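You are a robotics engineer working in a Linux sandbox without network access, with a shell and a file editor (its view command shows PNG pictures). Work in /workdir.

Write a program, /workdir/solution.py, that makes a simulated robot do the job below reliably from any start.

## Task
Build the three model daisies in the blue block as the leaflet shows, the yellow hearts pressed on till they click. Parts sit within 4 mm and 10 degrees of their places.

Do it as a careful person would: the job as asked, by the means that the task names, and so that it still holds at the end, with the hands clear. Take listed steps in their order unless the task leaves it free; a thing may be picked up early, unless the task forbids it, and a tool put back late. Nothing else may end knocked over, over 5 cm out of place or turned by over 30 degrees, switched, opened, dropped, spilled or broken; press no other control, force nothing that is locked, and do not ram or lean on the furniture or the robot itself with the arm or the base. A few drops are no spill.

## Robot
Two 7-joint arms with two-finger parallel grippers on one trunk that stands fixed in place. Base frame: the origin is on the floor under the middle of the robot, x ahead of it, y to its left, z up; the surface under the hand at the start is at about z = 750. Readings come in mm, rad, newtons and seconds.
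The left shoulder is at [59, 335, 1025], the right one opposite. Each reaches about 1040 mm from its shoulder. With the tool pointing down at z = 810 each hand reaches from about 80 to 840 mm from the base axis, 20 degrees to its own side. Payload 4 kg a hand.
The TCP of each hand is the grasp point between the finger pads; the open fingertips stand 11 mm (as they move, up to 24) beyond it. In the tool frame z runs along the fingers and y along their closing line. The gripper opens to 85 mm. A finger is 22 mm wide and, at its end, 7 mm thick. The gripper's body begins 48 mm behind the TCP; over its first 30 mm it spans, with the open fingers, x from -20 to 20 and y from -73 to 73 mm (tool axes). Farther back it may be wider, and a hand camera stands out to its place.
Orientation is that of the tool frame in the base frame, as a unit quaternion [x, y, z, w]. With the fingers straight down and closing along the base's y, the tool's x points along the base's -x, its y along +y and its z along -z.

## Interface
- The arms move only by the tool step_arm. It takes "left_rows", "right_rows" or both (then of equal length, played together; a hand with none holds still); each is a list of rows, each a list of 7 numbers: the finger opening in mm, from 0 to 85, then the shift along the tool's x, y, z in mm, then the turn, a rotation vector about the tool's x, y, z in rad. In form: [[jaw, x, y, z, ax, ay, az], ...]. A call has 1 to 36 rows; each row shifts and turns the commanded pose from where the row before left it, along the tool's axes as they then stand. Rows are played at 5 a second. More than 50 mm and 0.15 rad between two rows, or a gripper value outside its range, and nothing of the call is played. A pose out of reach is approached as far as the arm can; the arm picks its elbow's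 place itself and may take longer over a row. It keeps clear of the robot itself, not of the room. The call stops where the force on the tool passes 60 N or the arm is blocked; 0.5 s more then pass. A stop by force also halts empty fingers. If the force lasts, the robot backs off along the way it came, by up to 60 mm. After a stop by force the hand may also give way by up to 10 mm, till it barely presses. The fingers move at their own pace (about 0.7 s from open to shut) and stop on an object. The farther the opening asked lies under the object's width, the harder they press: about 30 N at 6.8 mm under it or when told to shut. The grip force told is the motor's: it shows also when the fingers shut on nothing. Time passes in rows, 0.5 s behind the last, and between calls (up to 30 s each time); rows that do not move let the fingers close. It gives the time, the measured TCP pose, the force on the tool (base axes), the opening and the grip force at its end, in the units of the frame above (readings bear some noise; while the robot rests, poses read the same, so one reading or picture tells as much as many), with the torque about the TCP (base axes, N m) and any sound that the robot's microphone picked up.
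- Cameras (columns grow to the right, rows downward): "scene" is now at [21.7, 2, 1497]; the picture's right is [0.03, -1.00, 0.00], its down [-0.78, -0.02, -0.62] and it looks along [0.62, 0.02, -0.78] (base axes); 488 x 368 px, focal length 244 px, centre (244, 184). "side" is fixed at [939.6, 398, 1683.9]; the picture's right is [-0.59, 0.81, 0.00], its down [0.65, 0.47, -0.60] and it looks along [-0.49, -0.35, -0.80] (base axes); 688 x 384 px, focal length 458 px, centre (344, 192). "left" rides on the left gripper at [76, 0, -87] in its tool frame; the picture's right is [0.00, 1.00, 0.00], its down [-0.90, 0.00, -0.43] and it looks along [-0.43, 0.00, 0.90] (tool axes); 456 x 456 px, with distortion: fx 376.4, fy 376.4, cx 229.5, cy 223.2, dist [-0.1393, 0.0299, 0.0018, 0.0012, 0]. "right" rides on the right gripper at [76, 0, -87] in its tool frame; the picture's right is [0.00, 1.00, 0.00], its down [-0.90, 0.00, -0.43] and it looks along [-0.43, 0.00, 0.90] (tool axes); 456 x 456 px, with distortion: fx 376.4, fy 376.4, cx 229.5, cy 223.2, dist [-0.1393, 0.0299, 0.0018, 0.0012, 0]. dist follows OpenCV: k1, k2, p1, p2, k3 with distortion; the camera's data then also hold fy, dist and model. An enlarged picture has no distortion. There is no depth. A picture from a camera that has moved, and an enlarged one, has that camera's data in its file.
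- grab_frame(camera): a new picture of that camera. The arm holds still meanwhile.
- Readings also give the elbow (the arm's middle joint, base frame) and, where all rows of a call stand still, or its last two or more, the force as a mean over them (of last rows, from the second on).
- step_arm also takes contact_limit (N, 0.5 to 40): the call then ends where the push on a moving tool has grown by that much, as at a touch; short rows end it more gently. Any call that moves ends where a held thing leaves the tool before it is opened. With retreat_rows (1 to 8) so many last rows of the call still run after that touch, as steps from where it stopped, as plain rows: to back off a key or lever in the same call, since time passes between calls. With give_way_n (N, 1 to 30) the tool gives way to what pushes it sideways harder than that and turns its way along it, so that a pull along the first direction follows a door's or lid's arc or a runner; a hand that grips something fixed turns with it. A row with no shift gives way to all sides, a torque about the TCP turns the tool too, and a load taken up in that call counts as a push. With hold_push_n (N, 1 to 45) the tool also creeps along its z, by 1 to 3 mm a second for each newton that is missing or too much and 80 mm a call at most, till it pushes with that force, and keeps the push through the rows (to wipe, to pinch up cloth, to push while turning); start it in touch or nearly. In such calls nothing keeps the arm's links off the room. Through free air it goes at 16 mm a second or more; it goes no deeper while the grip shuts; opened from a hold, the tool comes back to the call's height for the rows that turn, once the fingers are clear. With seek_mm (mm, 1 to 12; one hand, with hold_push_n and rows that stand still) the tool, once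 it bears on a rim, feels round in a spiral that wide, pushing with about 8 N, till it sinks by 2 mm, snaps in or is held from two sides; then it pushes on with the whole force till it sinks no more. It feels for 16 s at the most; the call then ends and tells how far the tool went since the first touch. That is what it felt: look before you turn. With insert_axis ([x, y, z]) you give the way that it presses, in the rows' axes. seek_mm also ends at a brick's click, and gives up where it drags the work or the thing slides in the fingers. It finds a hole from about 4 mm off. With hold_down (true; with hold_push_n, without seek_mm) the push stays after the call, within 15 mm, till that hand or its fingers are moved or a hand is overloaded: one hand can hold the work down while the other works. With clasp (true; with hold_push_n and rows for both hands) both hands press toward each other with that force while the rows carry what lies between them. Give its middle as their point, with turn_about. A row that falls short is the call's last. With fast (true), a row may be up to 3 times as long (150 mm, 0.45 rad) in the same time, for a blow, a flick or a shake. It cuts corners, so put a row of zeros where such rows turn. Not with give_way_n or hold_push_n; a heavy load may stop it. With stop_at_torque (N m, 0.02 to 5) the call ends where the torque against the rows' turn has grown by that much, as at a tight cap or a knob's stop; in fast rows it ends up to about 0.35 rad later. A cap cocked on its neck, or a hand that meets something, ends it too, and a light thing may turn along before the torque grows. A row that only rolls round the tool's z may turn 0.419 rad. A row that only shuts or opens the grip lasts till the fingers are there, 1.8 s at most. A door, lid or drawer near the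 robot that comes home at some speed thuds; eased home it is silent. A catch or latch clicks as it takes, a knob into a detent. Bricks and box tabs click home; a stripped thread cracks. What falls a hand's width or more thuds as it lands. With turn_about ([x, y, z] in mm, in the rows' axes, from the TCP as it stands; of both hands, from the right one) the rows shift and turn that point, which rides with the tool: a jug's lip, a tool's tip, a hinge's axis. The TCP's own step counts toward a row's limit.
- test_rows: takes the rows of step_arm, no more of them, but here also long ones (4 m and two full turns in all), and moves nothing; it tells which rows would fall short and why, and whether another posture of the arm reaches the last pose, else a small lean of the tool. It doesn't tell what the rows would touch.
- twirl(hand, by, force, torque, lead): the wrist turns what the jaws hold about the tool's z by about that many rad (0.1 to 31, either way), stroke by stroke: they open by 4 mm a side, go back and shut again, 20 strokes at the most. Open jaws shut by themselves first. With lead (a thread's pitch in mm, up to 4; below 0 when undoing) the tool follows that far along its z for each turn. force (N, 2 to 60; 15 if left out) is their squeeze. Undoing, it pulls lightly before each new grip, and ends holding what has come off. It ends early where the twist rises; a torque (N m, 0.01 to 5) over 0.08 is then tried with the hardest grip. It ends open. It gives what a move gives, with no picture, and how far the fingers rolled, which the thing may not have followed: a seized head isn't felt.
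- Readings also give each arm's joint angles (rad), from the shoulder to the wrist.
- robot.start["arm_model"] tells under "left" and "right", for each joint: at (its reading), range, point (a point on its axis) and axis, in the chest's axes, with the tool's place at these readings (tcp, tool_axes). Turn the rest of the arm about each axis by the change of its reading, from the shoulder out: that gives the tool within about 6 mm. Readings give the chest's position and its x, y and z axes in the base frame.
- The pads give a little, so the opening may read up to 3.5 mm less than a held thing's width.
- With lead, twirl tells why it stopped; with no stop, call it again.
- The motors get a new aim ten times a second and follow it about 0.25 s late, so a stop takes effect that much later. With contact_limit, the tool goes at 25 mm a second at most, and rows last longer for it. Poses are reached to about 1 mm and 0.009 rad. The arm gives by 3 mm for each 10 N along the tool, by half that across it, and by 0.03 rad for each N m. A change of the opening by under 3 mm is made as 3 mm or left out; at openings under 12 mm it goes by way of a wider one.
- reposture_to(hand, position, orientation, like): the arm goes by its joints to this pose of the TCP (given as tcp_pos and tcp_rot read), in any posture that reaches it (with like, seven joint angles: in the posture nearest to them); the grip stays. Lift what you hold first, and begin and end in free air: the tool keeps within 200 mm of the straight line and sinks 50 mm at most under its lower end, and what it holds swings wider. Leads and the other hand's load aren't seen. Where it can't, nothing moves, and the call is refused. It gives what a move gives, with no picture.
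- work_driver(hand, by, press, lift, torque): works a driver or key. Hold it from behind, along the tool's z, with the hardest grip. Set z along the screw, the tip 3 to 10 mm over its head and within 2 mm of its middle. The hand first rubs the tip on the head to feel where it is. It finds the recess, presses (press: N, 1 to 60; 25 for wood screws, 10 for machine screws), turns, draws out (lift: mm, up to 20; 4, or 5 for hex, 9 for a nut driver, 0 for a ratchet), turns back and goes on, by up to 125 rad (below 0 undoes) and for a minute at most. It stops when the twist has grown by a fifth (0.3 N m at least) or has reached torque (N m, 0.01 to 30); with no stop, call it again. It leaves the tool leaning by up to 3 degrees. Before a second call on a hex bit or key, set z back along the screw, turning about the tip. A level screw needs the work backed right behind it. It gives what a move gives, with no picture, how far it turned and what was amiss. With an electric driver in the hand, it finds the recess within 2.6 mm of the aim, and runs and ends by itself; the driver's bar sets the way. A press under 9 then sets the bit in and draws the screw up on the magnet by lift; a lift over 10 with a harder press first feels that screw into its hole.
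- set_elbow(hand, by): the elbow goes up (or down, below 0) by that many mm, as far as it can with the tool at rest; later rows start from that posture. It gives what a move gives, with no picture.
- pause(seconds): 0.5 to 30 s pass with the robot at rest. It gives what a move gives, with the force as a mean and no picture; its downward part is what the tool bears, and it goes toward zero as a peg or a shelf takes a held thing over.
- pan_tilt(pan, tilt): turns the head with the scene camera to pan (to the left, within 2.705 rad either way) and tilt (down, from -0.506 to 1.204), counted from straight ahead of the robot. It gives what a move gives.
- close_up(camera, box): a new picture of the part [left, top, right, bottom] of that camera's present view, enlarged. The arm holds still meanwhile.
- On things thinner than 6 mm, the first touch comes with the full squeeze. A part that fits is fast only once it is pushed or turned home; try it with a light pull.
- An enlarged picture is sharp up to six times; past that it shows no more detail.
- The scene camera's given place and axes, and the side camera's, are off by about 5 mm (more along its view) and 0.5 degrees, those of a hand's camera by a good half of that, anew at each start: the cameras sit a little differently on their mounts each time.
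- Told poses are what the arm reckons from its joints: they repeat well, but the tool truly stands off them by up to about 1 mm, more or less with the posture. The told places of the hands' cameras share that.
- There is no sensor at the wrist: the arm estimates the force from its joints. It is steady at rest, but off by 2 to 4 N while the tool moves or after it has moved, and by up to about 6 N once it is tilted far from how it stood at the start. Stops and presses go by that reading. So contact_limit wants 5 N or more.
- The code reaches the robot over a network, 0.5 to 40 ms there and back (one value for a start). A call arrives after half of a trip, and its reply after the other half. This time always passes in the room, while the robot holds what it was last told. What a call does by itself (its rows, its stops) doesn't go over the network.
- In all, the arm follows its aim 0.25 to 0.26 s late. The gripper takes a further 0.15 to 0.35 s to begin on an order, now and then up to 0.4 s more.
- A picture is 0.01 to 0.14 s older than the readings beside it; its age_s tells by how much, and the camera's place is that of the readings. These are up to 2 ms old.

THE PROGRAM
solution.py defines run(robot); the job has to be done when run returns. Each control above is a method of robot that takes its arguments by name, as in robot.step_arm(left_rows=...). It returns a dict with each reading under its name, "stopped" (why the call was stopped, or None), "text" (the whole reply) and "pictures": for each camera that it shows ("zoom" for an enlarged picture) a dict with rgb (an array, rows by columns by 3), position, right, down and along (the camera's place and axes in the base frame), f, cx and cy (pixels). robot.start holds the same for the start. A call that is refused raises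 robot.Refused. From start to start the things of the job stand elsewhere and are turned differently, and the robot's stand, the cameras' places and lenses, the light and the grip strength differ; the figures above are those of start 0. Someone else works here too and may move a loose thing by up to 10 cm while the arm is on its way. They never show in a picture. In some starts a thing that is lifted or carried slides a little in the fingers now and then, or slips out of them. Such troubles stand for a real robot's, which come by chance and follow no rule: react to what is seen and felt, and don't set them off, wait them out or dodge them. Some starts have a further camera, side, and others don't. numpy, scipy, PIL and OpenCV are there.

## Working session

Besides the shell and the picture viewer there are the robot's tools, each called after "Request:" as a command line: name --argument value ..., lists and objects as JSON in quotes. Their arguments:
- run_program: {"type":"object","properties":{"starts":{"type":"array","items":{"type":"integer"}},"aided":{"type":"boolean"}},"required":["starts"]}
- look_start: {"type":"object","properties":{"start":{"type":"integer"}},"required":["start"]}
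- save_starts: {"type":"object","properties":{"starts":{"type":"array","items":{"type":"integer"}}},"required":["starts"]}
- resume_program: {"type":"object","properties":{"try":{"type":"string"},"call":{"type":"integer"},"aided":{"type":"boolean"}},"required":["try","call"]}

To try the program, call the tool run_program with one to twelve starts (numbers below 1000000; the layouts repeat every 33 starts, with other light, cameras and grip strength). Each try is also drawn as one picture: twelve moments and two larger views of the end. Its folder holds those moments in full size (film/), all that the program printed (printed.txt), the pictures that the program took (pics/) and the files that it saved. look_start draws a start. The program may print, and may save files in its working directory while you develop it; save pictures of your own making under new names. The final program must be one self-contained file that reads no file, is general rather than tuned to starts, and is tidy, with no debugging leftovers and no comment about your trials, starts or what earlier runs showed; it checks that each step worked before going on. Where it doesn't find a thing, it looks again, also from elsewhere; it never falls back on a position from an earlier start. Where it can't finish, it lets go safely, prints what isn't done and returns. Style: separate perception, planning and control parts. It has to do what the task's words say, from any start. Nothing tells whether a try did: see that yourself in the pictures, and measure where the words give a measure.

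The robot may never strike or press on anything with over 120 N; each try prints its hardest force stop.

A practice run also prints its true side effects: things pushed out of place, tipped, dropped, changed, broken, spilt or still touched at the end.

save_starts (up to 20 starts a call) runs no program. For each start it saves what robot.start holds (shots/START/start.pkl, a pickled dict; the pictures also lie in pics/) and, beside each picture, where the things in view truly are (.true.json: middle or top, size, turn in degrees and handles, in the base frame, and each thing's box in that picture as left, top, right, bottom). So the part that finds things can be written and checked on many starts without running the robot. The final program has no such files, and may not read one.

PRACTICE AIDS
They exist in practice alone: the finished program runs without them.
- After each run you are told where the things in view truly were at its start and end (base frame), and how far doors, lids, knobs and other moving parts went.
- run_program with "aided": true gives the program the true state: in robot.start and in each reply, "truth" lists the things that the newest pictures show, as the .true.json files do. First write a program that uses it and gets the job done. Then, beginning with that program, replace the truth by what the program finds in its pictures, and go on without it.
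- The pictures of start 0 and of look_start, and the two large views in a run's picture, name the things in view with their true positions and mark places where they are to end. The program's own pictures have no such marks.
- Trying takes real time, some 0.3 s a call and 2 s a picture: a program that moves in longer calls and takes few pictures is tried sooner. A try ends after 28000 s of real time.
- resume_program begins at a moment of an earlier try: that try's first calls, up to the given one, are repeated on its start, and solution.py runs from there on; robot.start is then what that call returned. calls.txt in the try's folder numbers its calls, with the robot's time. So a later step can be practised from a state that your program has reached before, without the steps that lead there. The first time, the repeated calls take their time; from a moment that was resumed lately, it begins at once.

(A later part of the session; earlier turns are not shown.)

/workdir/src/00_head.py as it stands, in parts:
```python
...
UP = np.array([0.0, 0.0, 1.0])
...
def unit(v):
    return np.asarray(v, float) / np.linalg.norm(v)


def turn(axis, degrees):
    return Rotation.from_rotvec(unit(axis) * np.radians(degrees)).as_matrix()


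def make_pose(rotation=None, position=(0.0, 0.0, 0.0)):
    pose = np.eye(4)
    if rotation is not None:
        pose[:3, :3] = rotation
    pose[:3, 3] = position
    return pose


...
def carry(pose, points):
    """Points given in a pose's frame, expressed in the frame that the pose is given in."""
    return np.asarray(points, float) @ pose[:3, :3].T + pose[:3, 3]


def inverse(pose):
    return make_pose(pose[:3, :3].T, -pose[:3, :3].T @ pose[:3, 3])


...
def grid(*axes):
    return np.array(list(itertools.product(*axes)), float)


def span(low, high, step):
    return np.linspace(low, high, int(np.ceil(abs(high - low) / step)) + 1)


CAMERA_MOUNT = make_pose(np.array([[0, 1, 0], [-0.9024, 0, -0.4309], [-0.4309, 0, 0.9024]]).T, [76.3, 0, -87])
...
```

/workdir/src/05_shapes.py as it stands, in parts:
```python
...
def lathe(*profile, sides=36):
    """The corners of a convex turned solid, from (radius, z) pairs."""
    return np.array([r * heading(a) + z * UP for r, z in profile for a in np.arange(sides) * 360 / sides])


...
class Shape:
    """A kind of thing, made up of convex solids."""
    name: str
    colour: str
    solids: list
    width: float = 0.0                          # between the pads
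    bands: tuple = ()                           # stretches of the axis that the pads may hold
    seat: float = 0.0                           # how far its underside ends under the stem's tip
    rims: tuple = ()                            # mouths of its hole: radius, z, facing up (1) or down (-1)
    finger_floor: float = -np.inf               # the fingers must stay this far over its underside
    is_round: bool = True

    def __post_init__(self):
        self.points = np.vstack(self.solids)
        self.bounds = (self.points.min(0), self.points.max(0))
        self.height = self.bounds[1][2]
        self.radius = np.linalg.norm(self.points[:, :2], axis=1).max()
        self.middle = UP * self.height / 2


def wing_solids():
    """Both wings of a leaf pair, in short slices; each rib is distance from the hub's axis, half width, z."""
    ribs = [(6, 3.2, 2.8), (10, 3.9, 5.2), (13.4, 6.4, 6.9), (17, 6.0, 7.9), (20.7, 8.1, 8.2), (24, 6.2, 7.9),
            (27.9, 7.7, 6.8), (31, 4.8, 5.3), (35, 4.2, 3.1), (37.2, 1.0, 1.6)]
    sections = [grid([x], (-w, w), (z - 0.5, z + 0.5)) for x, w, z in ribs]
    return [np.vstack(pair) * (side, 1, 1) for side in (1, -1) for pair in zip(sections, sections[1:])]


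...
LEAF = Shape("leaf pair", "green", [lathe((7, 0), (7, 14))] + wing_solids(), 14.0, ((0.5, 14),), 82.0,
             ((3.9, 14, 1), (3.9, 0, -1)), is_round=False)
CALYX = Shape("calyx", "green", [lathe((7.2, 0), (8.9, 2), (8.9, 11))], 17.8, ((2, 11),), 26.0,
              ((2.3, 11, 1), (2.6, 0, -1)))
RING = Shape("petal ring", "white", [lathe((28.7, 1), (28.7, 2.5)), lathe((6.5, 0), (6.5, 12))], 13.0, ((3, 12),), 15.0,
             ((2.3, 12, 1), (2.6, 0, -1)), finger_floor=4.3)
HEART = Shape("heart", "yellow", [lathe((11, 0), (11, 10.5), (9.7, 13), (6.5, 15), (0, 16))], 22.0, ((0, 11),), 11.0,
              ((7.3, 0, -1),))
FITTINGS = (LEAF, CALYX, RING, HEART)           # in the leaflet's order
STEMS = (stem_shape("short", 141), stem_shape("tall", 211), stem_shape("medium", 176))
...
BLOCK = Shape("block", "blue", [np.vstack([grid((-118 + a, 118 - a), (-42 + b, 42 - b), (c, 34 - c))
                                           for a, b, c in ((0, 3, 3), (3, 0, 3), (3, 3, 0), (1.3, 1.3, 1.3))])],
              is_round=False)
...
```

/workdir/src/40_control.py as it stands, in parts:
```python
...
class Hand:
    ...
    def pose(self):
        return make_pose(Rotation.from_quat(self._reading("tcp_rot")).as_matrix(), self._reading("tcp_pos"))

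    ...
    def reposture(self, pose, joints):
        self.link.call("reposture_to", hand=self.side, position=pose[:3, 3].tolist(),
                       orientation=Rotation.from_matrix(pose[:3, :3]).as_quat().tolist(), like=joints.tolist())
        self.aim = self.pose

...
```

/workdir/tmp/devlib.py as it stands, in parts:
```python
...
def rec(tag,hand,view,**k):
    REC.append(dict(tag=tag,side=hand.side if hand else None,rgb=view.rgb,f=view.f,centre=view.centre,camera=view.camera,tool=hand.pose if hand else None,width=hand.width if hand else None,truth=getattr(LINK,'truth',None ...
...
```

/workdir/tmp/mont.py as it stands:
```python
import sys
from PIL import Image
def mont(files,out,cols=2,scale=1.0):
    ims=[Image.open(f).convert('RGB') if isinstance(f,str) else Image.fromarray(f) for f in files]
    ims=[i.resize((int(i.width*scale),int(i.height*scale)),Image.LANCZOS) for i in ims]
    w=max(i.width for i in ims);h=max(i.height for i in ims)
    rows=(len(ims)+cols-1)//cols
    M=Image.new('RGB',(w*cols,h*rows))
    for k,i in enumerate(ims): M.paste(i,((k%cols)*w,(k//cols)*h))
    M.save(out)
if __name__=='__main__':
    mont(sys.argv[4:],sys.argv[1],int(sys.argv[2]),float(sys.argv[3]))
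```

View /workdir/tmp/m.png

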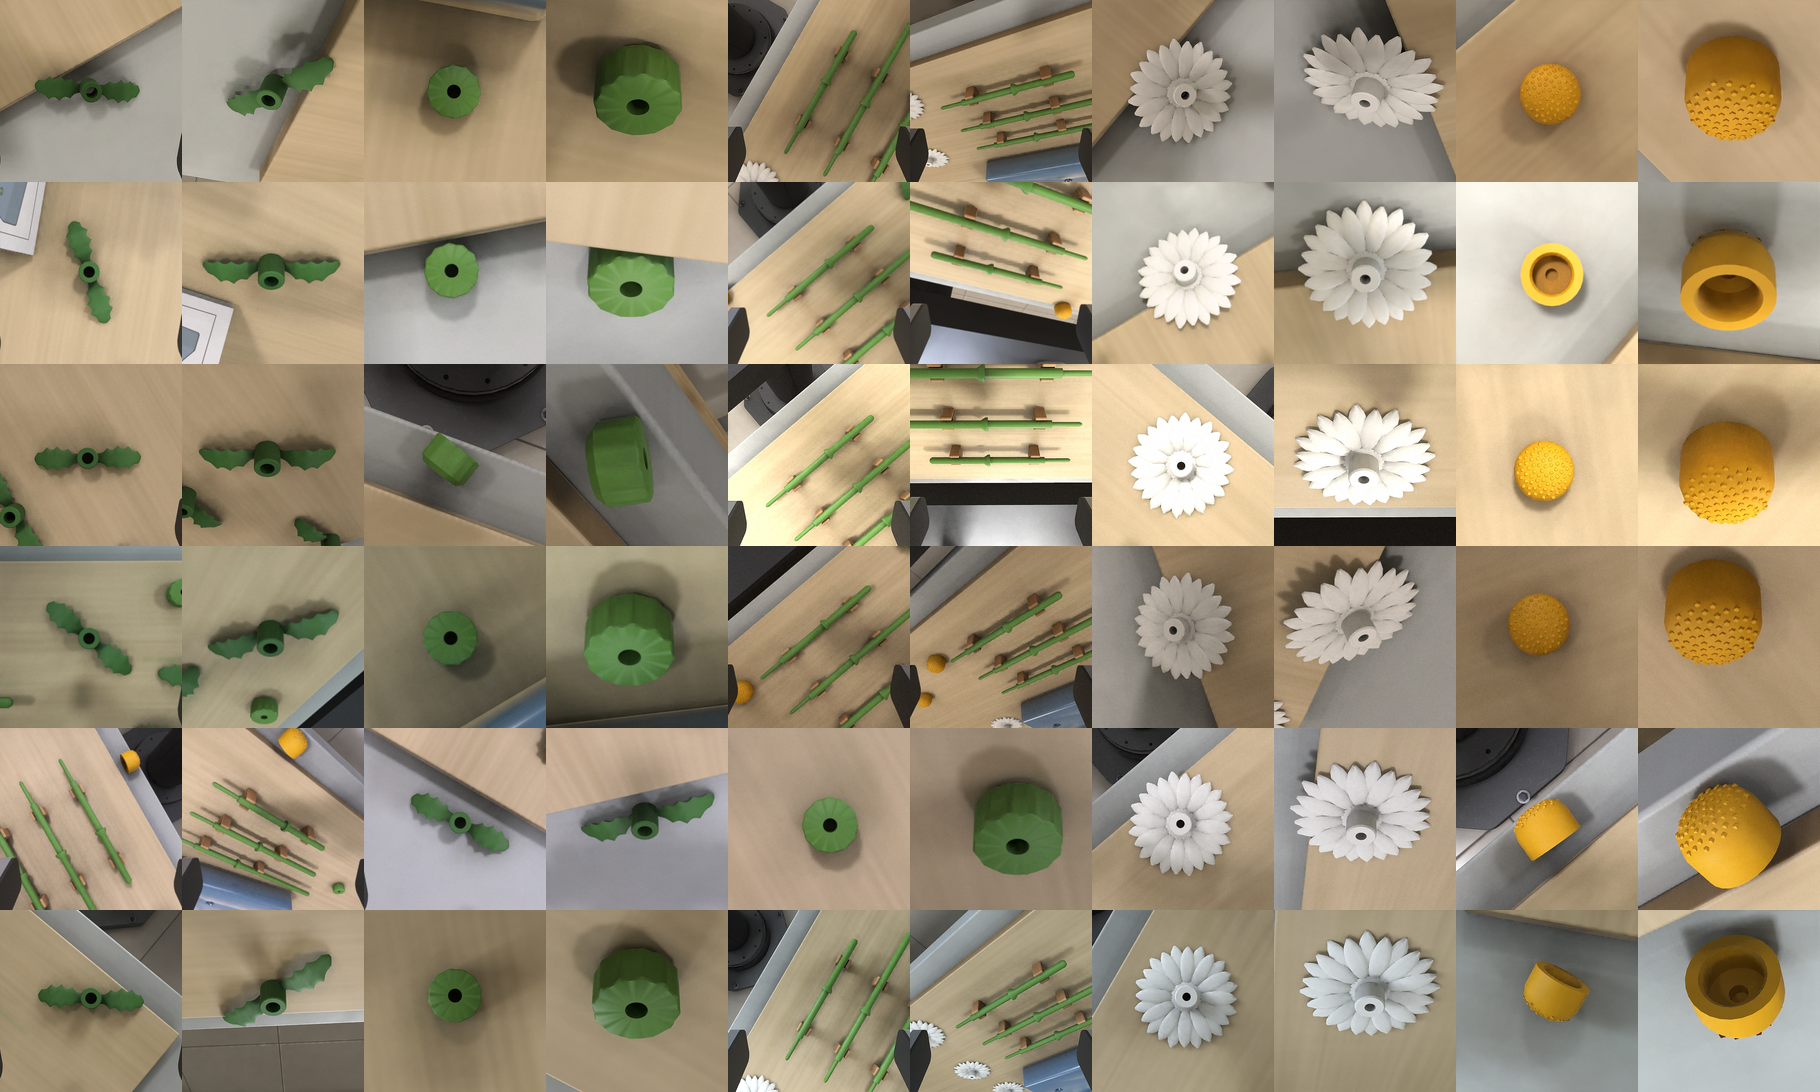

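```bash
cd /workdir && cat > src/10_view.py <<'E'
# ======================================================================================================
# Perception: pictures, and fitting a shape to their edges
# ======================================================================================================

COLOURS = {     # from the logarithms of red, green and blue: a measure that is high on the thing, and a clear step in it
    "green": (lambda r, g, b: np.minimum(g - r, g - b), 0.2),
    "yellow": (lambda r, g, b: r - b, 0.35),
    "blue": (lambda r, g, b: b - r, 0.2),
    "white": (lambda r, g, b: b, 0.15),
    "dark": (lambda r, g, b: -g, 0.3),
}


class View:
    """An undistorted picture with its camera. Hidden marks the pixels that the hand itself takes up."""

    def __init__(self, picture, camera=None):
        self.rgb = np.asarray(picture["rgb"])
        self.f = picture["f"]
        self.centre = np.array([picture["cx"], picture["cy"]]) - 0.5
        told = make_pose(np.column_stack([picture[k] for k in ("right", "down", "along")]), picture["position"])
        self.camera = told if camera is None else camera
        self.hidden = np.zeros(self.rgb.shape[:2], np.uint8)
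        self._layers = {}

    def layer(self, colour):
        if colour not in self._layers:
            logs = np.log(cv2.GaussianBlur(self.rgb.astype(np.float32), (0, 0), 0.9) + 7)
            self._layers[colour] = COLOURS[colour][0](*logs.transpose(2, 0, 1))
        return self._layers[colour]

    def scale(self, points):
        """Pixels for each mm at these points."""
        return self.f / np.maximum((np.asarray(points) - self.camera[:3, 3]) @ self.camera[:3, 2], 5.0)

    def project(self, points):
        return self.centre + self.scale(points)[..., None] * ((np.asarray(points) - self.camera[:3, 3]) @ self.camera[:3, :2])

    def rays(self, pixels):
        offsets = (np.asarray(pixels, float) - self.centre) / self.f
        return offsets @ self.camera[:3, :2].T + self.camera[:3, 2]

    def on_plane(self, pixels, z):
        rays = self.rays(pixels)
        return self.camera[:3, 3] + rays * (z - self.camera[2, 3]) / np.minimum(rays[..., 2:], -0.02)

    def cover(self, solids):
        """The mask of convex solids."""
        mask = np.zeros_like(self.hidden)
        for solid in solids:
            cv2.fillConvexPoly(mask, cv2.convexHull(np.int32(self.project(solid) * 8)), 1, shift=3)
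        return mask


def sample(image, pixels, outside=None):
    """Values of an image at pixels in an array of shape (rows, columns, 2)."""
    border = cv2.BORDER_REPLICATE if outside is None else cv2.BORDER_CONSTANT
    return cv2.remap(image, np.float32(pixels), None, cv2.INTER_LINEAR, borderMode=border, borderValue=outside or 0)


def along_polygon(view, corners, spacing):
    """Points along a convex polygon in space, a spacing in pixels apart, and its outward normals in the picture."""
    pixels = view.project(corners)
    order = cv2.convexHull(np.float32(pixels), returnPoints=False)[:, 0]
    order = np.r_[order, order[0]]
    sides = np.diff(pixels[order], axis=0)
    lengths = np.linalg.norm(sides, axis=1) + 1e-9
    marks = np.r_[0, np.cumsum(lengths)]
    places = np.arange(spacing / 2, marks[-1], spacing)
    index = np.searchsorted(marks, places) - 1
    share = ((places - marks[index]) / lengths[index])[:, None]
    points = (1 - share) * corners[order[index]] + share * corners[order[index + 1]]
    return points, (sides[:, ::-1] * (1, -1) / lengths[:, None])[index]


def expected_edges(shape, pose, view, spacing=4.0):
    """The edges that a shape should show in a view: points, outward normals and the colour within."""
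    solids = [carry(pose, solid) for solid in shape.solids]
    points, normals = map(np.vstack, zip(*(along_polygon(view, solid, spacing) for solid in solids)))
    edges = [(points, normals, shape.colour, view.cover(solids) | view.hidden)]
    for radius, z, facing in shape.rims:
        if facing * unit(view.camera[:3, 3] - carry(pose, z * UP)) @ pose[:3, 2] > 0.3:
            edges.append((*along_polygon(view, carry(pose, lathe((radius, z))), spacing / 2), "dark", view.hidden))
    for points, normals, colour, blocked in edges:
        if len(points):
            free = sample(blocked, [view.project(points) + 2.5 * normals], outside=1)[0] == 0
            if free.any():
                yield points[free], normals[free], colour


def find_edges(view, points, normals, colour, reach):
    """For each expected edge point: how many mm farther out the edge truly is, and how clear it is (0 to 1)."""
    scale = view.scale(points)[:, None]
    step = max(0.75, reach * np.median(scale) / 16)
    count, gap = int(np.ceil(reach * np.median(scale) / step)) + 1, max(1, round(2 / step))
    offsets = np.arange(-count - gap, count + gap + 1) * step
    pixels = view.project(points)[:, None] + offsets[:, None] * normals[:, None]
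    profile, hidden = sample(view.layer(colour), pixels), sample(view.hidden, pixels, outside=1)
    fall = (profile[:, :-2 * gap] - profile[:, 2 * gap:]) * ((hidden[:, :-2 * gap] | hidden[:, 2 * gap:]) == 0)
    offsets = offsets[gap:-gap]
    rows = np.arange(len(points))
    best = np.argmax(fall * (1 - 0.5 * (offsets / offsets[-1]) ** 2), axis=1).clip(1, 2 * count - 1)
    before, peak, after = (fall[rows, best + k] for k in (-1, 0, 1))
    nudge = np.clip((after - before) / np.maximum(2 * (2 * peak - before - after), 1e-6), -0.5, 0.5)
    clarity = np.clip(1.3 * peak / COLOURS[colour][1] - 0.3, 0, 1) * (peak >= np.maximum(before, after))
    return (offsets[best] + nudge * step) / scale[:, 0], clarity


def freedom(turns=(), shifts=()):
    """The ways in which a pose may give: axes with degrees, and directions with mm, that it is likely to be off by."""
    return np.array([np.r_[unit(axis) * np.radians(size), 0, 0, 0] for axis, size in turns]
                    + [np.r_[0, 0, 0, unit(way) * size] for way, size in shifts]).T


def fit(shape, pose, views, ways, reaches, pivot=None):
    """Move a shape from a first pose till its edges lie on those in the views.

    The edges are sought within each of the reaches in turn. Returns the pose and the share of edges that agree.
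    """
    pivot = carry(pose, shape.middle) if pivot is None else pivot
    amounts, fitted, support = np.zeros(ways.shape[1]), pose, 0.0
    for reach in np.repeat(reaches, 2):
        slopes, misses, clarities, slacks = [], [], [], []
        for view in views:
            for points, normals, colour in expected_edges(shape, fitted, view):
                slack = shape.ragged if colour == shape.colour else 0.0
                miss, clarity = find_edges(view, points, normals, colour, reach + 1.5 * slack)
                aside = ((view.project(points) - view.centre) * normals).sum(1, keepdims=True) / view.f
                push = normals @ view.camera[:3, :2].T - aside * view.camera[:3, 2]
                slopes.append(np.c_[np.cross(points - pivot - ways[3:] @ amounts, push), push] @ ways)
                misses.append(miss)
                clarities.append(clarity)
                slacks.append(np.full(len(miss), slack))
        if not slopes:
            return pose, 0.0
        slopes, misses, clarities, slacks = map(np.concatenate, (slopes, misses, clarities, slacks))
        change = np.zeros_like(amounts)
        for strictness in (1.0, 0.5, 0.3):
            left = (misses - slopes @ change) / (strictness * reach + slacks)
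            weights = clarities / (1 + left ** 2) ** 2 / (0.7 + slacks) ** 2
            change = np.linalg.solve(slopes.T @ (weights[:, None] * slopes) + np.eye(len(amounts)),
                                     slopes.T @ (weights * misses) - amounts)
        amounts = amounts + change
        rotation = Rotation.from_rotvec(ways[:3] @ amounts).as_matrix()
        fitted = make_pose(rotation, pivot + ways[3:] @ amounts - rotation @ pivot) @ pose
        support = np.mean(clarities * np.exp(-((misses - slopes @ change) / (0.6 + 1.7 * slacks)) ** 2))
    return fitted, support


E
python3 - <<'E'
p='/workdir/src/05_shapes.py'; s=open(p).read()
s=s.replace("    is_round: bool = True\n","    ragged: float = 0.0                         # how far its true outline strays from that of the solids\n    is_round: bool = True\n")
s=s.replace("finger_floor=4.3)","finger_floor=4.3, ragged=1.8)")
open(p,'w').write(s)
E
cat > tmp/off.py <<'E'
# offline helpers
import sys,pickle,json,time,glob; sys.path.insert(0,'/workdir'); sys.path.insert(0,'/workdir/tmp')
exec(''.join(open(f).read() for f in sorted(glob.glob('/workdir/src/[0-9]*.py'))))
from mont import mont
exec(open('/workdir/tmp/truth.py').read())
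np.set_printoptions(precision=2,suppress=True,linewidth=200)
SH={s.name:s for s in STEMS+FITTINGS+(BLOCK,)}
def load(run): return pickle.load(open(f'/workdir/runs/{run}/rec.pkl','rb'))
def mkview(r,mount=None):
    cam=r['camera'] if mount is None else r['tool']@mount
    v=View(dict(rgb=r['rgb'],f=r['f'],cx=r['centre'][0]+.5,cy=r['centre'][1]+.5,right=cam[:3,0],down=cam[:3,1],along=cam[:3,2],position=cam[:3,3]))
    if 'hidden' in r: v.hidden=r['hidden']
    return v
def draw(v,shape,pose,gain=1.0,img=None,k=2,col=(255,0,255)):
    im=cv2.resize(np.uint8(np.clip(v.rgb*gain,0,255)),None,fx=k,fy=k,interpolation=cv2.INTER_CUBIC) if img is None else img
    if img is None and v.hidden.any():
        for c in cv2.findContours(v.hidden,cv2.RETR_LIST,cv2.CHAIN_APPROX_NONE)[0]: cv2.polylines(im,[c*k],True,(255,128,0),1)
    for P,N,c in expected_edges(shape,pose,v):
        for p in v.project(P): cv2.circle(im,tuple(np.int32(((p+.5)*k-.5)*8)),8,col if c!='dark' else (0,255,255),-1,shift=3)
    return im
def true_near(r,shape,near):
    c=[p for p in map(truth_part,r['truth'] or []) if p and p.shape is shape]
    return min(c,key=lambda p:np.linalg.norm(p.middle-near)) if c else None
E
cat > tmp/t.py <<'E'
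exec(open('/workdir/tmp/off.py').read())
ims=[]
for s in (0,4,9,12,18,19):
    R=load(f'010_start{s}')
    ims+=[r['rgb'] for r in R if r['tag']=='fingers'][::2]
    print([ (r['width'],round(r['f'])) for r in R if r['tag']=='fingers'])
mont([i[60:400,110:350] for i in ims],'/workdir/tmp/m.png',6,1.3)
E
python3 tmp/t.py
```

```text
[(0.0, 1025), (40.0, 673), (0.0, 1025), (40.0, 673)]
[(0.0, 1025), (39.9, 673), (0.0, 1025), (39.9, 673)]
[(0.0, 1025), (40.1, 673), (0.0, 1025), (40.1, 673)]
[(0.0, 1025), (40.0, 673), (0.0, 1025), (40.0, 673)]
[(0.0, 1025), (40.1, 673), (0.0, 1025), (40.1, 673)]
[(0.0, 1025), (39.9, 673), (0.0, 1025), (39.9, 673)]
```

View /workdir/tmp/m.png

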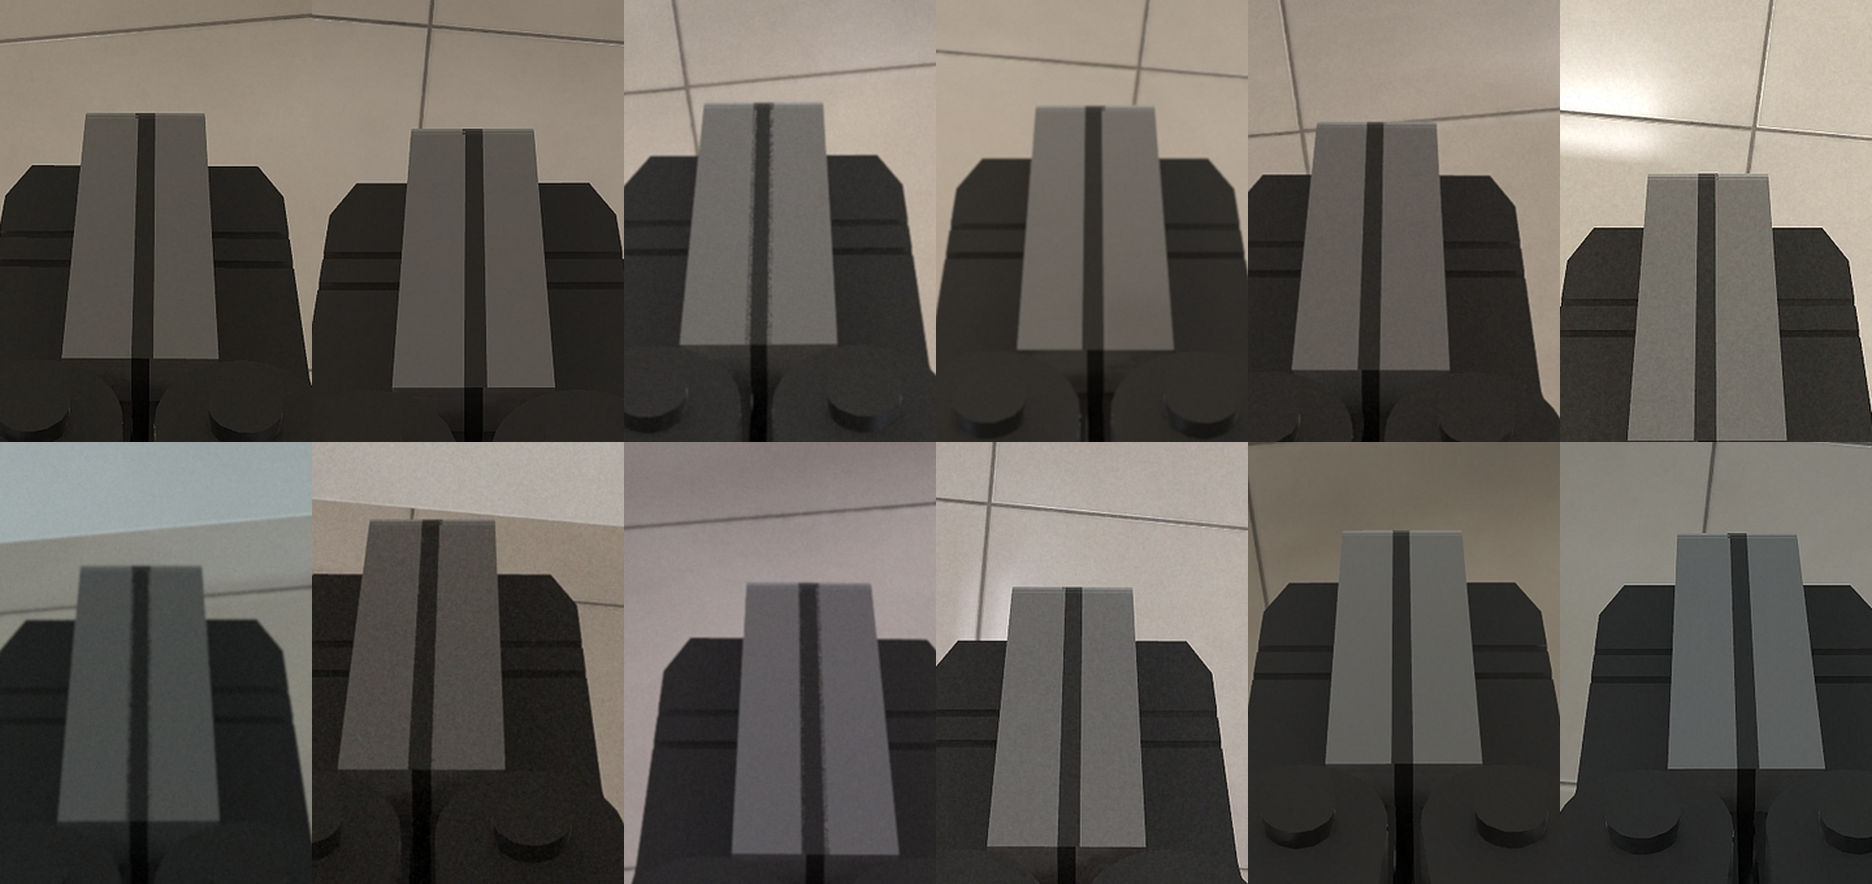

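```bash
cd /workdir && python3 - <<'E'
p='/workdir/src/05_shapes.py'; s=open(p).read()
s=s.replace("    rims: tuple = ()                            # mouths of its hole: radius, z, facing up (1) or down (-1)\n",
"    marks: tuple = ()                           # dark patches on it: their corners, and the way that they face\n")
s=s.replace("((3.9, 14, 1), (3.9, 0, -1))","mouths(3.9, 14)").replace("((2.3, 11, 1), (2.6, 0, -1))","mouths(2.3, 11)").replace("((2.3, 12, 1), (2.6, 0, -1))","mouths(2.3, 12)").replace("((7.3, 0, -1),)","((lathe((7.3, 0)), -UP),)")
s=s.replace('''def wing_solids''','''def mouths(radius, height):
    return (lathe((radius, height)), UP), (lathe((radius + 0.3, 0)), -UP)


def wing_solids''')
open(p,'w').write(s)
p='/workdir/src/10_view.py'; s=open(p).read()
s=s.replace('''    for radius, z, facing in shape.rims:
        if facing * unit(view.camera[:3, 3] - carry(pose, z * UP)) @ pose[:3, 2] > 0.3:
            edges.append((*along_polygon(view, carry(pose, lathe((radius, z))), spacing / 2), "dark", view.hidden))''',
'''    for corners, facing in shape.marks:
        if unit(view.camera[:3, 3] - carry(pose, corners.mean(0))) @ pose[:3, :3] @ facing > 0.3:
            edges.append((*along_polygon(view, carry(pose, corners), spacing / 2), "dark", view.hidden))''')
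s=s.replace('''def fit(shape, pose, views, ways, reaches, pivot=None):
    """Move a shape from a first pose till its edges lie on those in the views.

    The edges are sought within each of the reaches in turn. Returns the pose and the share of edges that agree.
    """
    pivot = carry(pose, shape.middle) if pivot is None else pivot
''','''def fit(sights, pose, pivot, ways, reaches):
    """Move a thing from a first pose till its edges lie on those seen. Sights are pairs of a shape and a view.

    The edges are sought within each of the reaches in turn. Returns the pose and the share of edges that agree.
    """
''').replace("        for view in views:\n","        for shape, view in sights:\n")
open(p,'w').write(s)
E
cat > tmp/cal.py <<'E'
exec(open('/workdir/tmp/off.py').read())
G=dict(yin=1.05,yout=7.4,zr=-13.2,zt=22.5,dz=-1.6,x=11.0,dy=0.0)
def pad_faces(w,G):
    dz=G['dz'] if w>5 else 0; h=w/2+(G['dy'] if w>5 else 0)
    faces=[grid([G['x']],(s*(h+G['yin']),s*(h+G['yout'])),(G['zr']+dz,G['zt']-3+dz)) for s in (1,-1)]
    tips=[grid([G['x']],(s*(h+0.3),s*(h+G['yout'])),(G['zt']-2.5+dz,G['zt']+dz)) for s in (1,-1)]
    return Shape('pads','white',faces,marks=[(t,np.array([1.,0,0])) for t in tips])
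def calib(rs,G,first=None):
    sights=[(pad_faces(r['width'],G),mkview(dict(r,tool=np.eye(4)),CAMERA_MOUNT)) for r in rs]
    cam=CAMERA_MOUNT[:3,3]
    ways=freedom([(a,0.35) for a in np.eye(3)],[(a,4) for a in np.eye(3)])
    if first is None:
        cands=[fit(sights[:1],make_pose(None,CAMERA_MOUNT[:3,:2]@d),cam,ways,(3,1.5)) for d in grid((-4,0,4),(-4,0,4))]
        first=max(cands,key=lambda c:c[1])[0]
        first=make_pose(None,carry(first,(11,0,5))-(11,0,5))
    P,sup=fit(sights,first,cam,ways,(1.5,0.8,0.5))
    return P,sup,sights
if __name__=='__main__':
  ims=[]
  for run in [f'010_start{s}' for s in (0,4,9,12,18,19)]+['009_start14']:
    R=[r for r in load(run) if r['tag']=='fingers']
    for rs in (R[:2],R[2:]):
        t=time.time(); P,sup,sights=calib(rs,G); M=inverse(P)@CAMERA_MOUNT
        print(run,rs[0]['side'],M[:3,3]-CAMERA_MOUNT[:3,3],np.degrees(Rotation.from_matrix(P[:3,:3].T).as_rotvec()),round(sup,2),round(time.time()-t,2))
        ims+=[draw(v,s,P,1.5) for s,v in sights]
  mont(ims[:2]+ims[10:12],'/workdir/tmp/m.png',2,0.9)
E
python3 tmp/cal.py
```

```text
010_start0 left [ 3.46  0.63 -4.67] [ 0.08  0.09 -0.04] 0.26 0.1
010_start0 right [ 2.07 -0.54 -0.58] [ 0.02  0.32 -0.03] 0.32 0.12
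010_start4 left [ 18.29   1.79 -15.04] [ 0.01  0.   -0.  ] 0.19 0.1
010_start4 right [ 1.71 -0.53 -4.13] [ 0.06  0.31 -0.03] 0.29 0.1
010_start9 left [ 3.97  2.75 -4.29] [-0.01  0.2  -0.06] 0.28 0.11
010_start9 right [-8.44  0.11 15.93] [0.   0.   0.01] 0.21 0.11
010_start12 left [ 18.89   1.36 -19.31] [-0.03  0.01 -0.  ] 0.32 0.1
010_start12 right [ 12.25   3.97 -18.47] [0.   0.02 0.02] 0.32 0.1
010_start18 left [ 16.94  -3.23 -20.19] [ 0.05 -0.02 -0.03] 0.32 0.09
010_start18 right [-1.99  1.68 -4.92] [-0.02  0.03  0.  ] 0.22 0.1
010_start19 left [ 16.61  -0.08 -16.34] [-0.01  0.01  0.01] 0.22 0.09
010_start19 right [ 3.01 -2.85 -7.59] [-0.05  0.01  0.01] 0.26 0.1
009_start14 left [ 19.55  -4.93 -23.8 ] [ 0.03  0.02 -0.03] 0.26 0.09
009_start14 right [ 13.4    1.96 -16.63] [-0.02  0.01 -0.  ] 0.3 0.09
```

View /workdir/tmp/m.png

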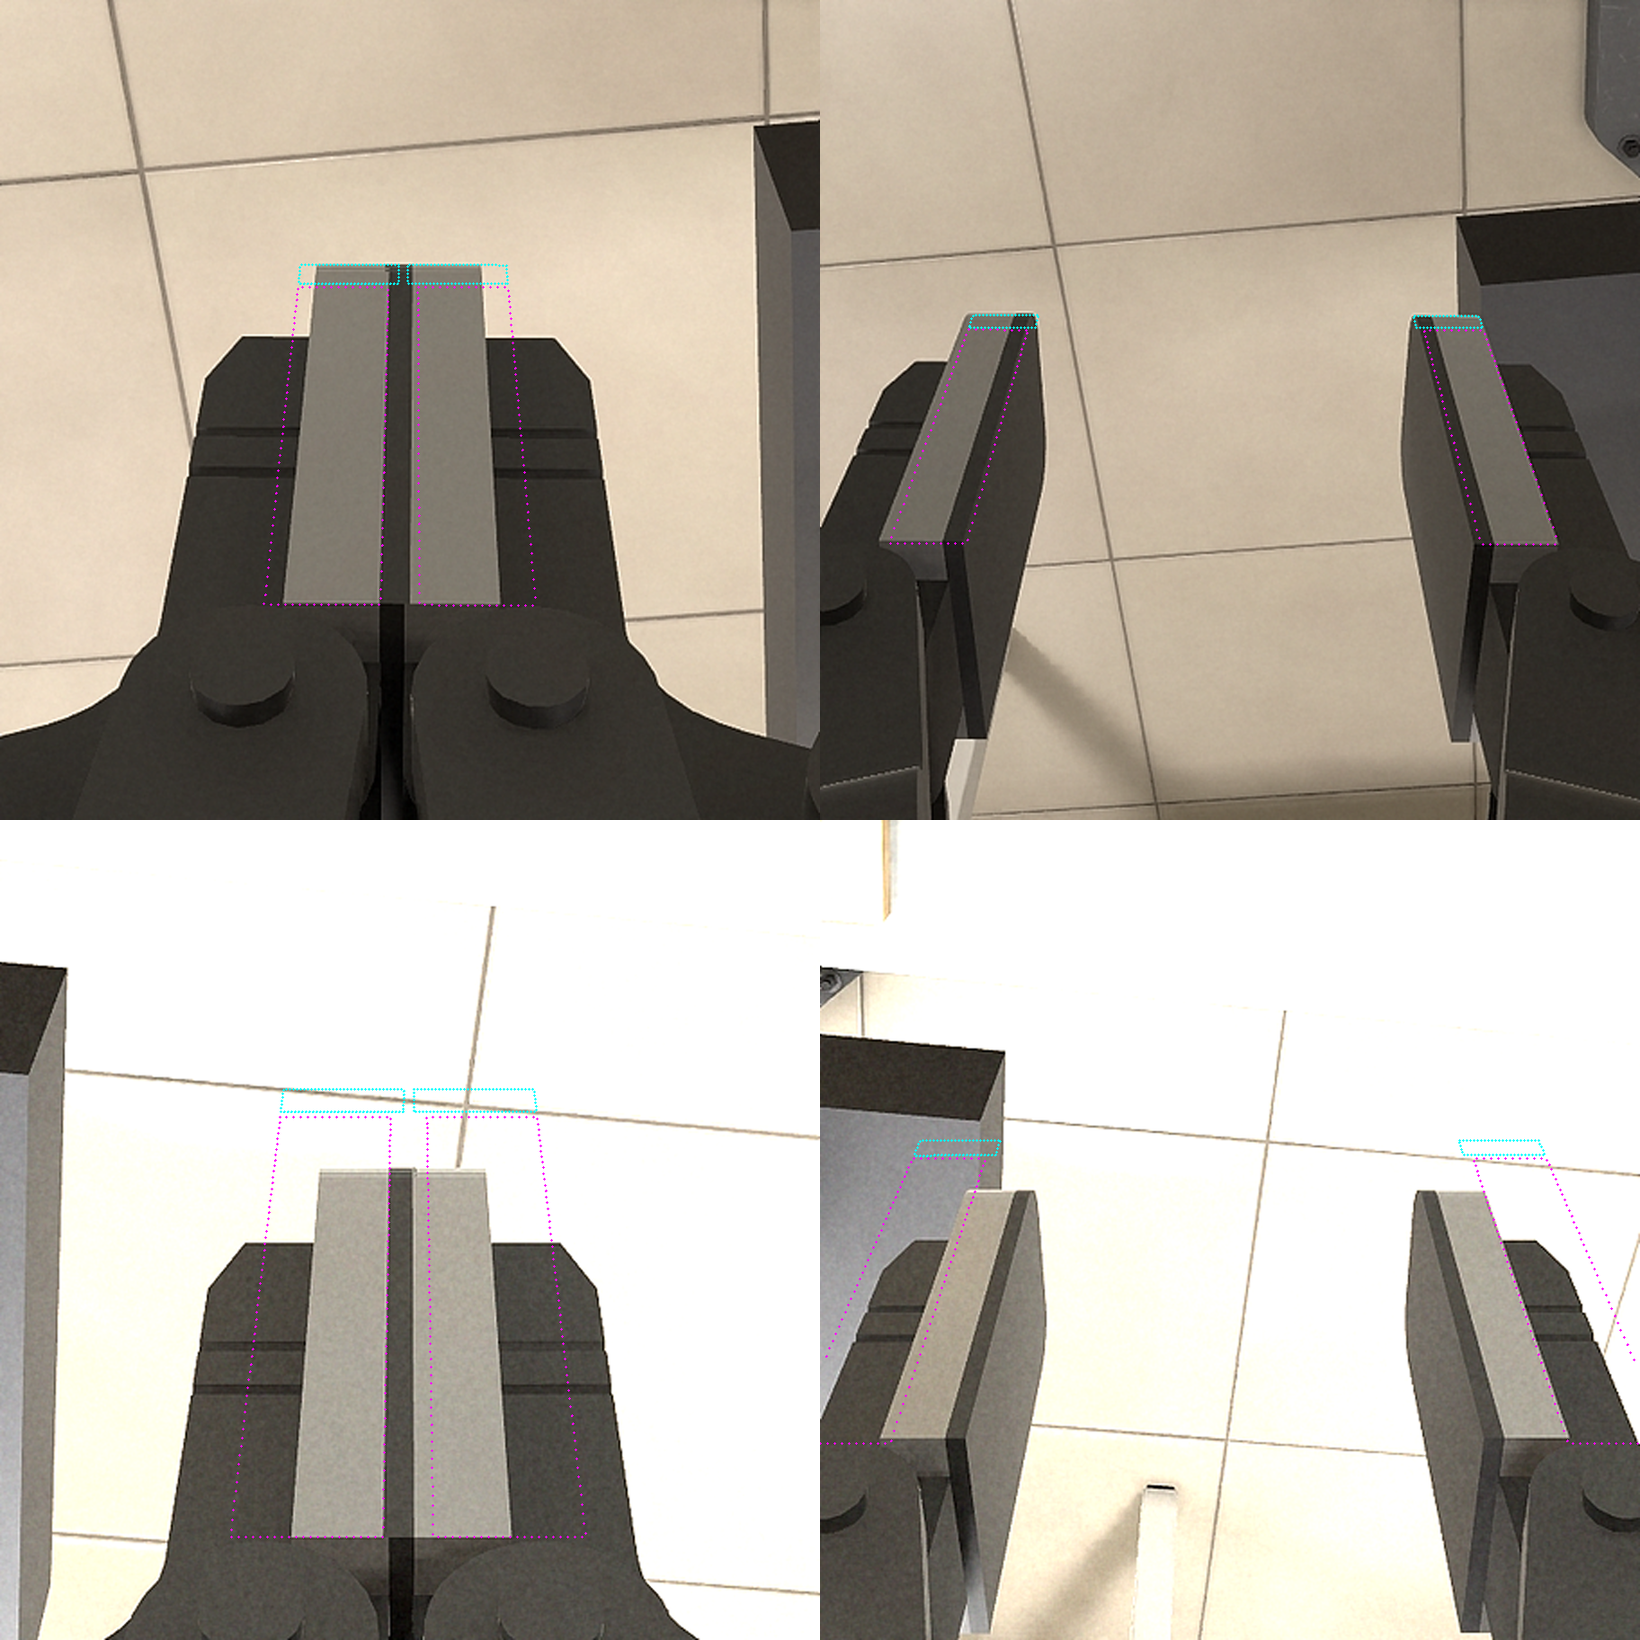

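```bash
cd /workdir && cat > tmp/cal.py <<'E'
exec(open('/workdir/tmp/off.py').read())
G=np.array([[0.8,6.0,-13.2,22.5],[22.0,27.2,-14.8,20.9]]); GX=11.0
def pad_faces(g):
    yin,yout,zr,zt=g
    faces=[grid([GX],(s*yin,s*yout),(zr,zt-3)) for s in (1,-1)]
    tips=[grid([GX],(s*yin,s*yout),(zt-2.5,zt)) for s in (1,-1)]
    return Shape('pads','white',faces,marks=[(t,np.array([1.,0,0])) for t in tips])
def calib(rs,G):
    sights=[(pad_faces(g),mkview(dict(r,tool=np.eye(4)),CAMERA_MOUNT)) for r,g in zip(rs,G)]
    cam=CAMERA_MOUNT[:3,3]
    across=CAMERA_MOUNT[:3,:2]
    ways=freedom((),[(a,4) for a in across.T])
    cands=[fit(sights[:1],make_pose(None,across@d),cam,ways,(2.5,1.2)) for d in grid((-7,-3.5,0,3.5,7),(-7,-3.5,0,3.5,7))]
    first=max(cands,key=lambda c:c[1])[0]
    ways=freedom([(a,0.35) for a in np.eye(3)],[(a,4) for a in np.eye(3)])
    first=fit(sights[:1],first,cam,ways,(1.0,))[0]
    P,sup=fit(sights,first,cam,ways,(1.0,0.6,0.4))
    return P,sup,sights
def misses(g,v,P):
    yin,yout,zr,zt=g; out=[]
    for k,col,sg in ((0,'white',-1),(1,'white',1),(2,'white',-1),(3,'dark',1)):
        m=[]
        for s in (1,-1):
            if k<2: pts=grid([GX],[s*g[k]],span(zr+2,zt-12,1)); d=np.array([0,s*sg,0.]); t=np.array([0,0,1.])
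            else: pts=grid([GX],span(s*(yin+1),s*(yout-1),.3),[g[k]]); d=np.array([0,0,sg*1.]); t=np.array([0,1.,0])
            X=carry(P,pts); T=v.project(X+t)-v.project(X); N=T[:,::-1]*(1,-1); N/=np.linalg.norm(N,axis=1)[:,None]
            D=((v.project(X+0.1*d)-v.project(X))*N).sum(1)/0.1; N*=np.sign(D)[:,None]
            mi,cl=find_edges(v,X,N,col,0.8)
            m.append(np.median(mi*v.scale(X)/np.abs(D))*sg if np.median(cl)>.3 else np.nan)
        out.append(np.nanmean(m))
    return out
RUNS=[f'010_start{s}' for s in (0,4,9,12,18,19)]+['009_start14']
if __name__=='__main__':
  data=[]
  for run in RUNS:
    R=[r for r in load(run) if r['tag']=='fingers']; data+=[(run,R[:2]),(run,R[2:])]
  for it in range(5):
    ims=[];ms=[];Ms=[]
    for run,rs in data:
        t=time.time(); P,sup,sights=calib(rs,G); M=inverse(P)@CAMERA_MOUNT
        ms.append([misses(g,v,P) for g,(s,v) in zip(G,sights)]); Ms.append(np.r_[M[:3,3]-CAMERA_MOUNT[:3,3],np.degrees(Rotation.from_matrix(P[:3,:3].T).as_rotvec())])
        if it==4: print(run,rs[0]['side'],Ms[-1],round(sup,2),round(time.time()-t,2),np.ravel(ms[-1]))
        ims+=[draw(v,s,P,1.5) for s,v in sights]
    G=G+np.nanmedian(ms,0); print(G.ravel(),np.mean(Ms,0),np.std(Ms,0))
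  mont(ims[:2]+ims[10:12],'/workdir/tmp/m.png',4,0.5)
E
python3 tmp/cal.py 2>&1 | grep -v Warn
```

```text
  out.append(np.nanmean(m))
[  0.79   5.84 -13.23  22.48  22.01  27.24 -14.67  20.82] [ 1.68  0.22 -1.19  0.03  0.03  0.  ] [3.06 1.89 2.73 0.14 0.06 0.08]
[  0.79   5.82 -13.21  22.47  22.03  27.25 -14.67  20.81] [ 1.17  0.21 -0.62  0.03  0.08 -0.  ] [2.63 1.87 2.3  0.15 0.11 0.06]
[  0.79   5.82 -13.2   22.45  22.03  27.25 -14.66  20.71] [ 1.19  0.21 -0.48  0.02  0.07  0.  ] [2.64 1.87 2.3  0.15 0.12 0.06]
[  0.79   5.82 -13.19  22.37  22.04  27.26 -14.65  20.58] [ 0.97  0.22 -0.37  0.03  0.07 -0.01] [2.85 1.87 2.13 0.15 0.13 0.05]
010_start0 left [ 2.    1.15 -1.93  0.21 -0.   -0.08] 0.46 0.2 [ 0.02 -0.02   nan -0.03  0.04 -0.03   nan  0.13]
010_start0 right [ 1.16 -0.57  0.58  0.08  0.23 -0.03] 0.51 0.19 [ 0.02 -0.01  0.02 -0.76  0.04 -0.01  0.02 -0.39]
010_start4 left [ 0.58  1.47 -1.46  0.01  0.02  0.08] 0.53 0.19 [-0.12 -0.     nan  0.01 -0.01  0.03   nan  0.16]
010_start4 right [ 1.01 -0.29 -3.12  0.09  0.19  0.02] 0.53 0.19 [-0.01  0.    0.01 -0.79 -0.01  0.05 -0.01 -0.54]
010_start9 left [ 2.41  2.14 -0.9  -0.2   0.01  0.04] 0.56 0.2 [ 0.    0.01   nan  0.06  0.01  0.    0.95 -0.49]
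010_start9 right [ 6.5   0.51  1.94 -0.1  -0.    0.1 ] 0.52 0.19 [ 0.02 -0.02   nan -0.01  0.05 -0.03  1.17 -0.05]
010_start12 left [ 1.16  0.99 -0.09 -0.1   0.33  0.01] 0.57 0.2 [-0.07  0.05  0.45 -0.11 -0.02  0.06  0.41  0.02]
010_start12 right [-4.35  3.07  0.76 -0.05  0.25  0.01] 0.55 0.19 [ 0.    0.03  0.05 -0.56  0.02  0.03  0.05 -0.72]
010_start18 left [ 1.07 -2.17  3.21  0.35  0.18  0.  ] 0.55 0.19 [ 0.02  0.02  0.01 -0.65 -0.02  0.03  0.01 -0.29]
010_start18 right [ 3.86  1.66 -0.17  0.03  0.25 -0.05] 0.52 0.19 [ 0.02 -0.02  0.52 -0.08  0.04 -0.01   nan  0.  ]
010_start19 left [-3.12 -0.05 -0.14 -0.07 -0.25  0.01] 0.31 0.19 [-0.04 -0.28 -0.04   nan   nan   nan  0.04   nan]
010_start19 right [ 0.01 -2.65 -2.58 -0.13 -0.   -0.05] 0.48 0.19 [ 0.02 -0.     nan -0.11  0.03 -0.04   nan  0.2 ]
009_start14 left [ 3.99 -3.73 -4.55  0.24 -0.05  0.01] 0.55 0.2 [-0.01  0.03   nan -0.01 -0.02 -0.    1.    0.34]
009_start14 right [-3.16  1.54  2.74 -0.01  0.21 -0.05] 0.56 0.19 [-0.    0.02   nan -0.04 -0.    0.01   nan -0.32]
[  0.79   5.82 -13.17  22.29  22.04  27.26 -14.6   20.53] [ 0.94  0.22 -0.41  0.03  0.1   0.  ] [2.86 1.88 2.14 0.15 0.15 0.05]
```

```bash
cd /workdir && sed -i 's/^G=np.array.*/G=np.array([[0.79,5.82,-13.0,21.7],[22.03,27.26,-14.45,20.1]]); GX=11.0/; s/np.nanmedian(ms,0)/np.nanmean(ms,0)/' tmp/cal.py && python3 tmp/cal.py 2>&1 | grep -v -e Warn -e nanmean
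```

```text
[  0.78   5.83 -12.97  21.59  22.05  27.27 -14.44  19.99] [ 1.18  0.21 -1.14  0.03  0.1  -0.  ] [2.58 1.87 2.65 0.16 0.09 0.06]
[  0.78   5.83 -12.96  21.53  22.05  27.27 -14.44  19.88] [ 1.3   0.21 -1.08  0.02  0.03  0.01] [2.58 1.88 2.66 0.16 0.11 0.07]
[  0.78   5.83 -12.97  21.49  22.06  27.28 -14.45  19.81] [ 1.36  0.22 -1.06  0.02 -0.01  0.01] [2.59 1.88 2.68 0.15 0.13 0.07]
[  0.78   5.83 -12.98  21.47  22.06  27.28 -14.45  19.81] [ 1.38  0.21 -1.06  0.02 -0.02  0.01] [2.59 1.88 2.69 0.15 0.13 0.07]
010_start0 left [ 2.2   1.11 -2.56  0.21 -0.12 -0.11] 0.57 0.24 [ 0.02 -0.03 -0.03  0.04  0.02 -0.04 -0.04  0.01]
010_start0 right [ 1.66 -0.52  1.03  0.05 -0.09  0.04] 0.58 0.34 [ 0.02 -0.02 -0.02  0.01  0.03 -0.02 -0.    0.26]
010_start4 left [ 0.54  1.49 -2.67 -0.02  0.1   0.13] 0.61 0.22 [-0.12 -0.01  0.03 -0.03 -0.01  0.04  0.03  0.01]
010_start4 right [ 1.4  -0.3  -2.71  0.04 -0.06  0.06] 0.55 0.24 [-0.01 -0.01 -0.05  0.01 -0.04  0.03 -0.06 -0.26]
010_start9 left [ 2.4   2.13 -1.98 -0.15  0.06 -0.02] 0.63 0.2 [ 0.01  0.    0.    0.07  0.    0.01 -0.01 -0.15]
010_start9 right [ 6.54  0.5   0.86 -0.07  0.03  0.06] 0.55 0.22 [ 0.03 -0.03  0.   -0.03  0.04 -0.02  0.02 -0.23]
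010_start12 left [ 1.81  1.03  0.13 -0.1  -0.14  0.04] 0.61 0.23 [-0.06  0.04 -0.03  0.05 -0.06  0.02 -0.06  0.1 ]
010_start12 right [-3.79  3.12  1.23 -0.04 -0.16  0.05] 0.61 0.24 [ 0.01  0.01 -0.05  0.04 -0.01 -0.   -0.02 -0.22]
010_start18 left [ 1.65 -2.25  3.77  0.34 -0.22 -0.05] 0.63 0.22 [ 0.03  0.01 -0.04  0.05 -0.04  0.01 -0.03  0.28]
010_start18 right [ 4.44  1.66 -0.11  0.05 -0.16 -0.06] 0.54 0.22 [ 0.02 -0.02 -0.06  0.05  0.02 -0.03 -0.07  0.04]
010_start19 left [-0.32 -0.23 -4.58 -0.17  0.27  0.09] 0.51 0.23 [ 0.02  0.02  0.07 -0.42  0.02  0.01  0.07 -0.28]
010_start19 right [-0.15 -2.63 -4.03 -0.12  0.17 -0.05] 0.57 0.23 [ 0.03 -0.    0.02 -0.14  0.05 -0.01  0.01  0.02]
009_start14 left [ 3.93 -3.69 -5.67  0.28  0.02 -0.01] 0.59 0.23 [-0.    0.02 -0.02  0.01 -0.03  0.   -0.02  0.19]
009_start14 right [-2.75  1.56  2.28  0.   -0.05 -0.05] 0.66 0.23 [ 0.    0.02 -0.   -0.   -0.02  0.01 -0.02 -0.38]
[  0.78   5.83 -13.    21.45  22.06  27.28 -14.47  19.77] [ 1.4   0.21 -1.07  0.02 -0.03  0.01] [2.59 1.88 2.69 0.15 0.14 0.07]
```

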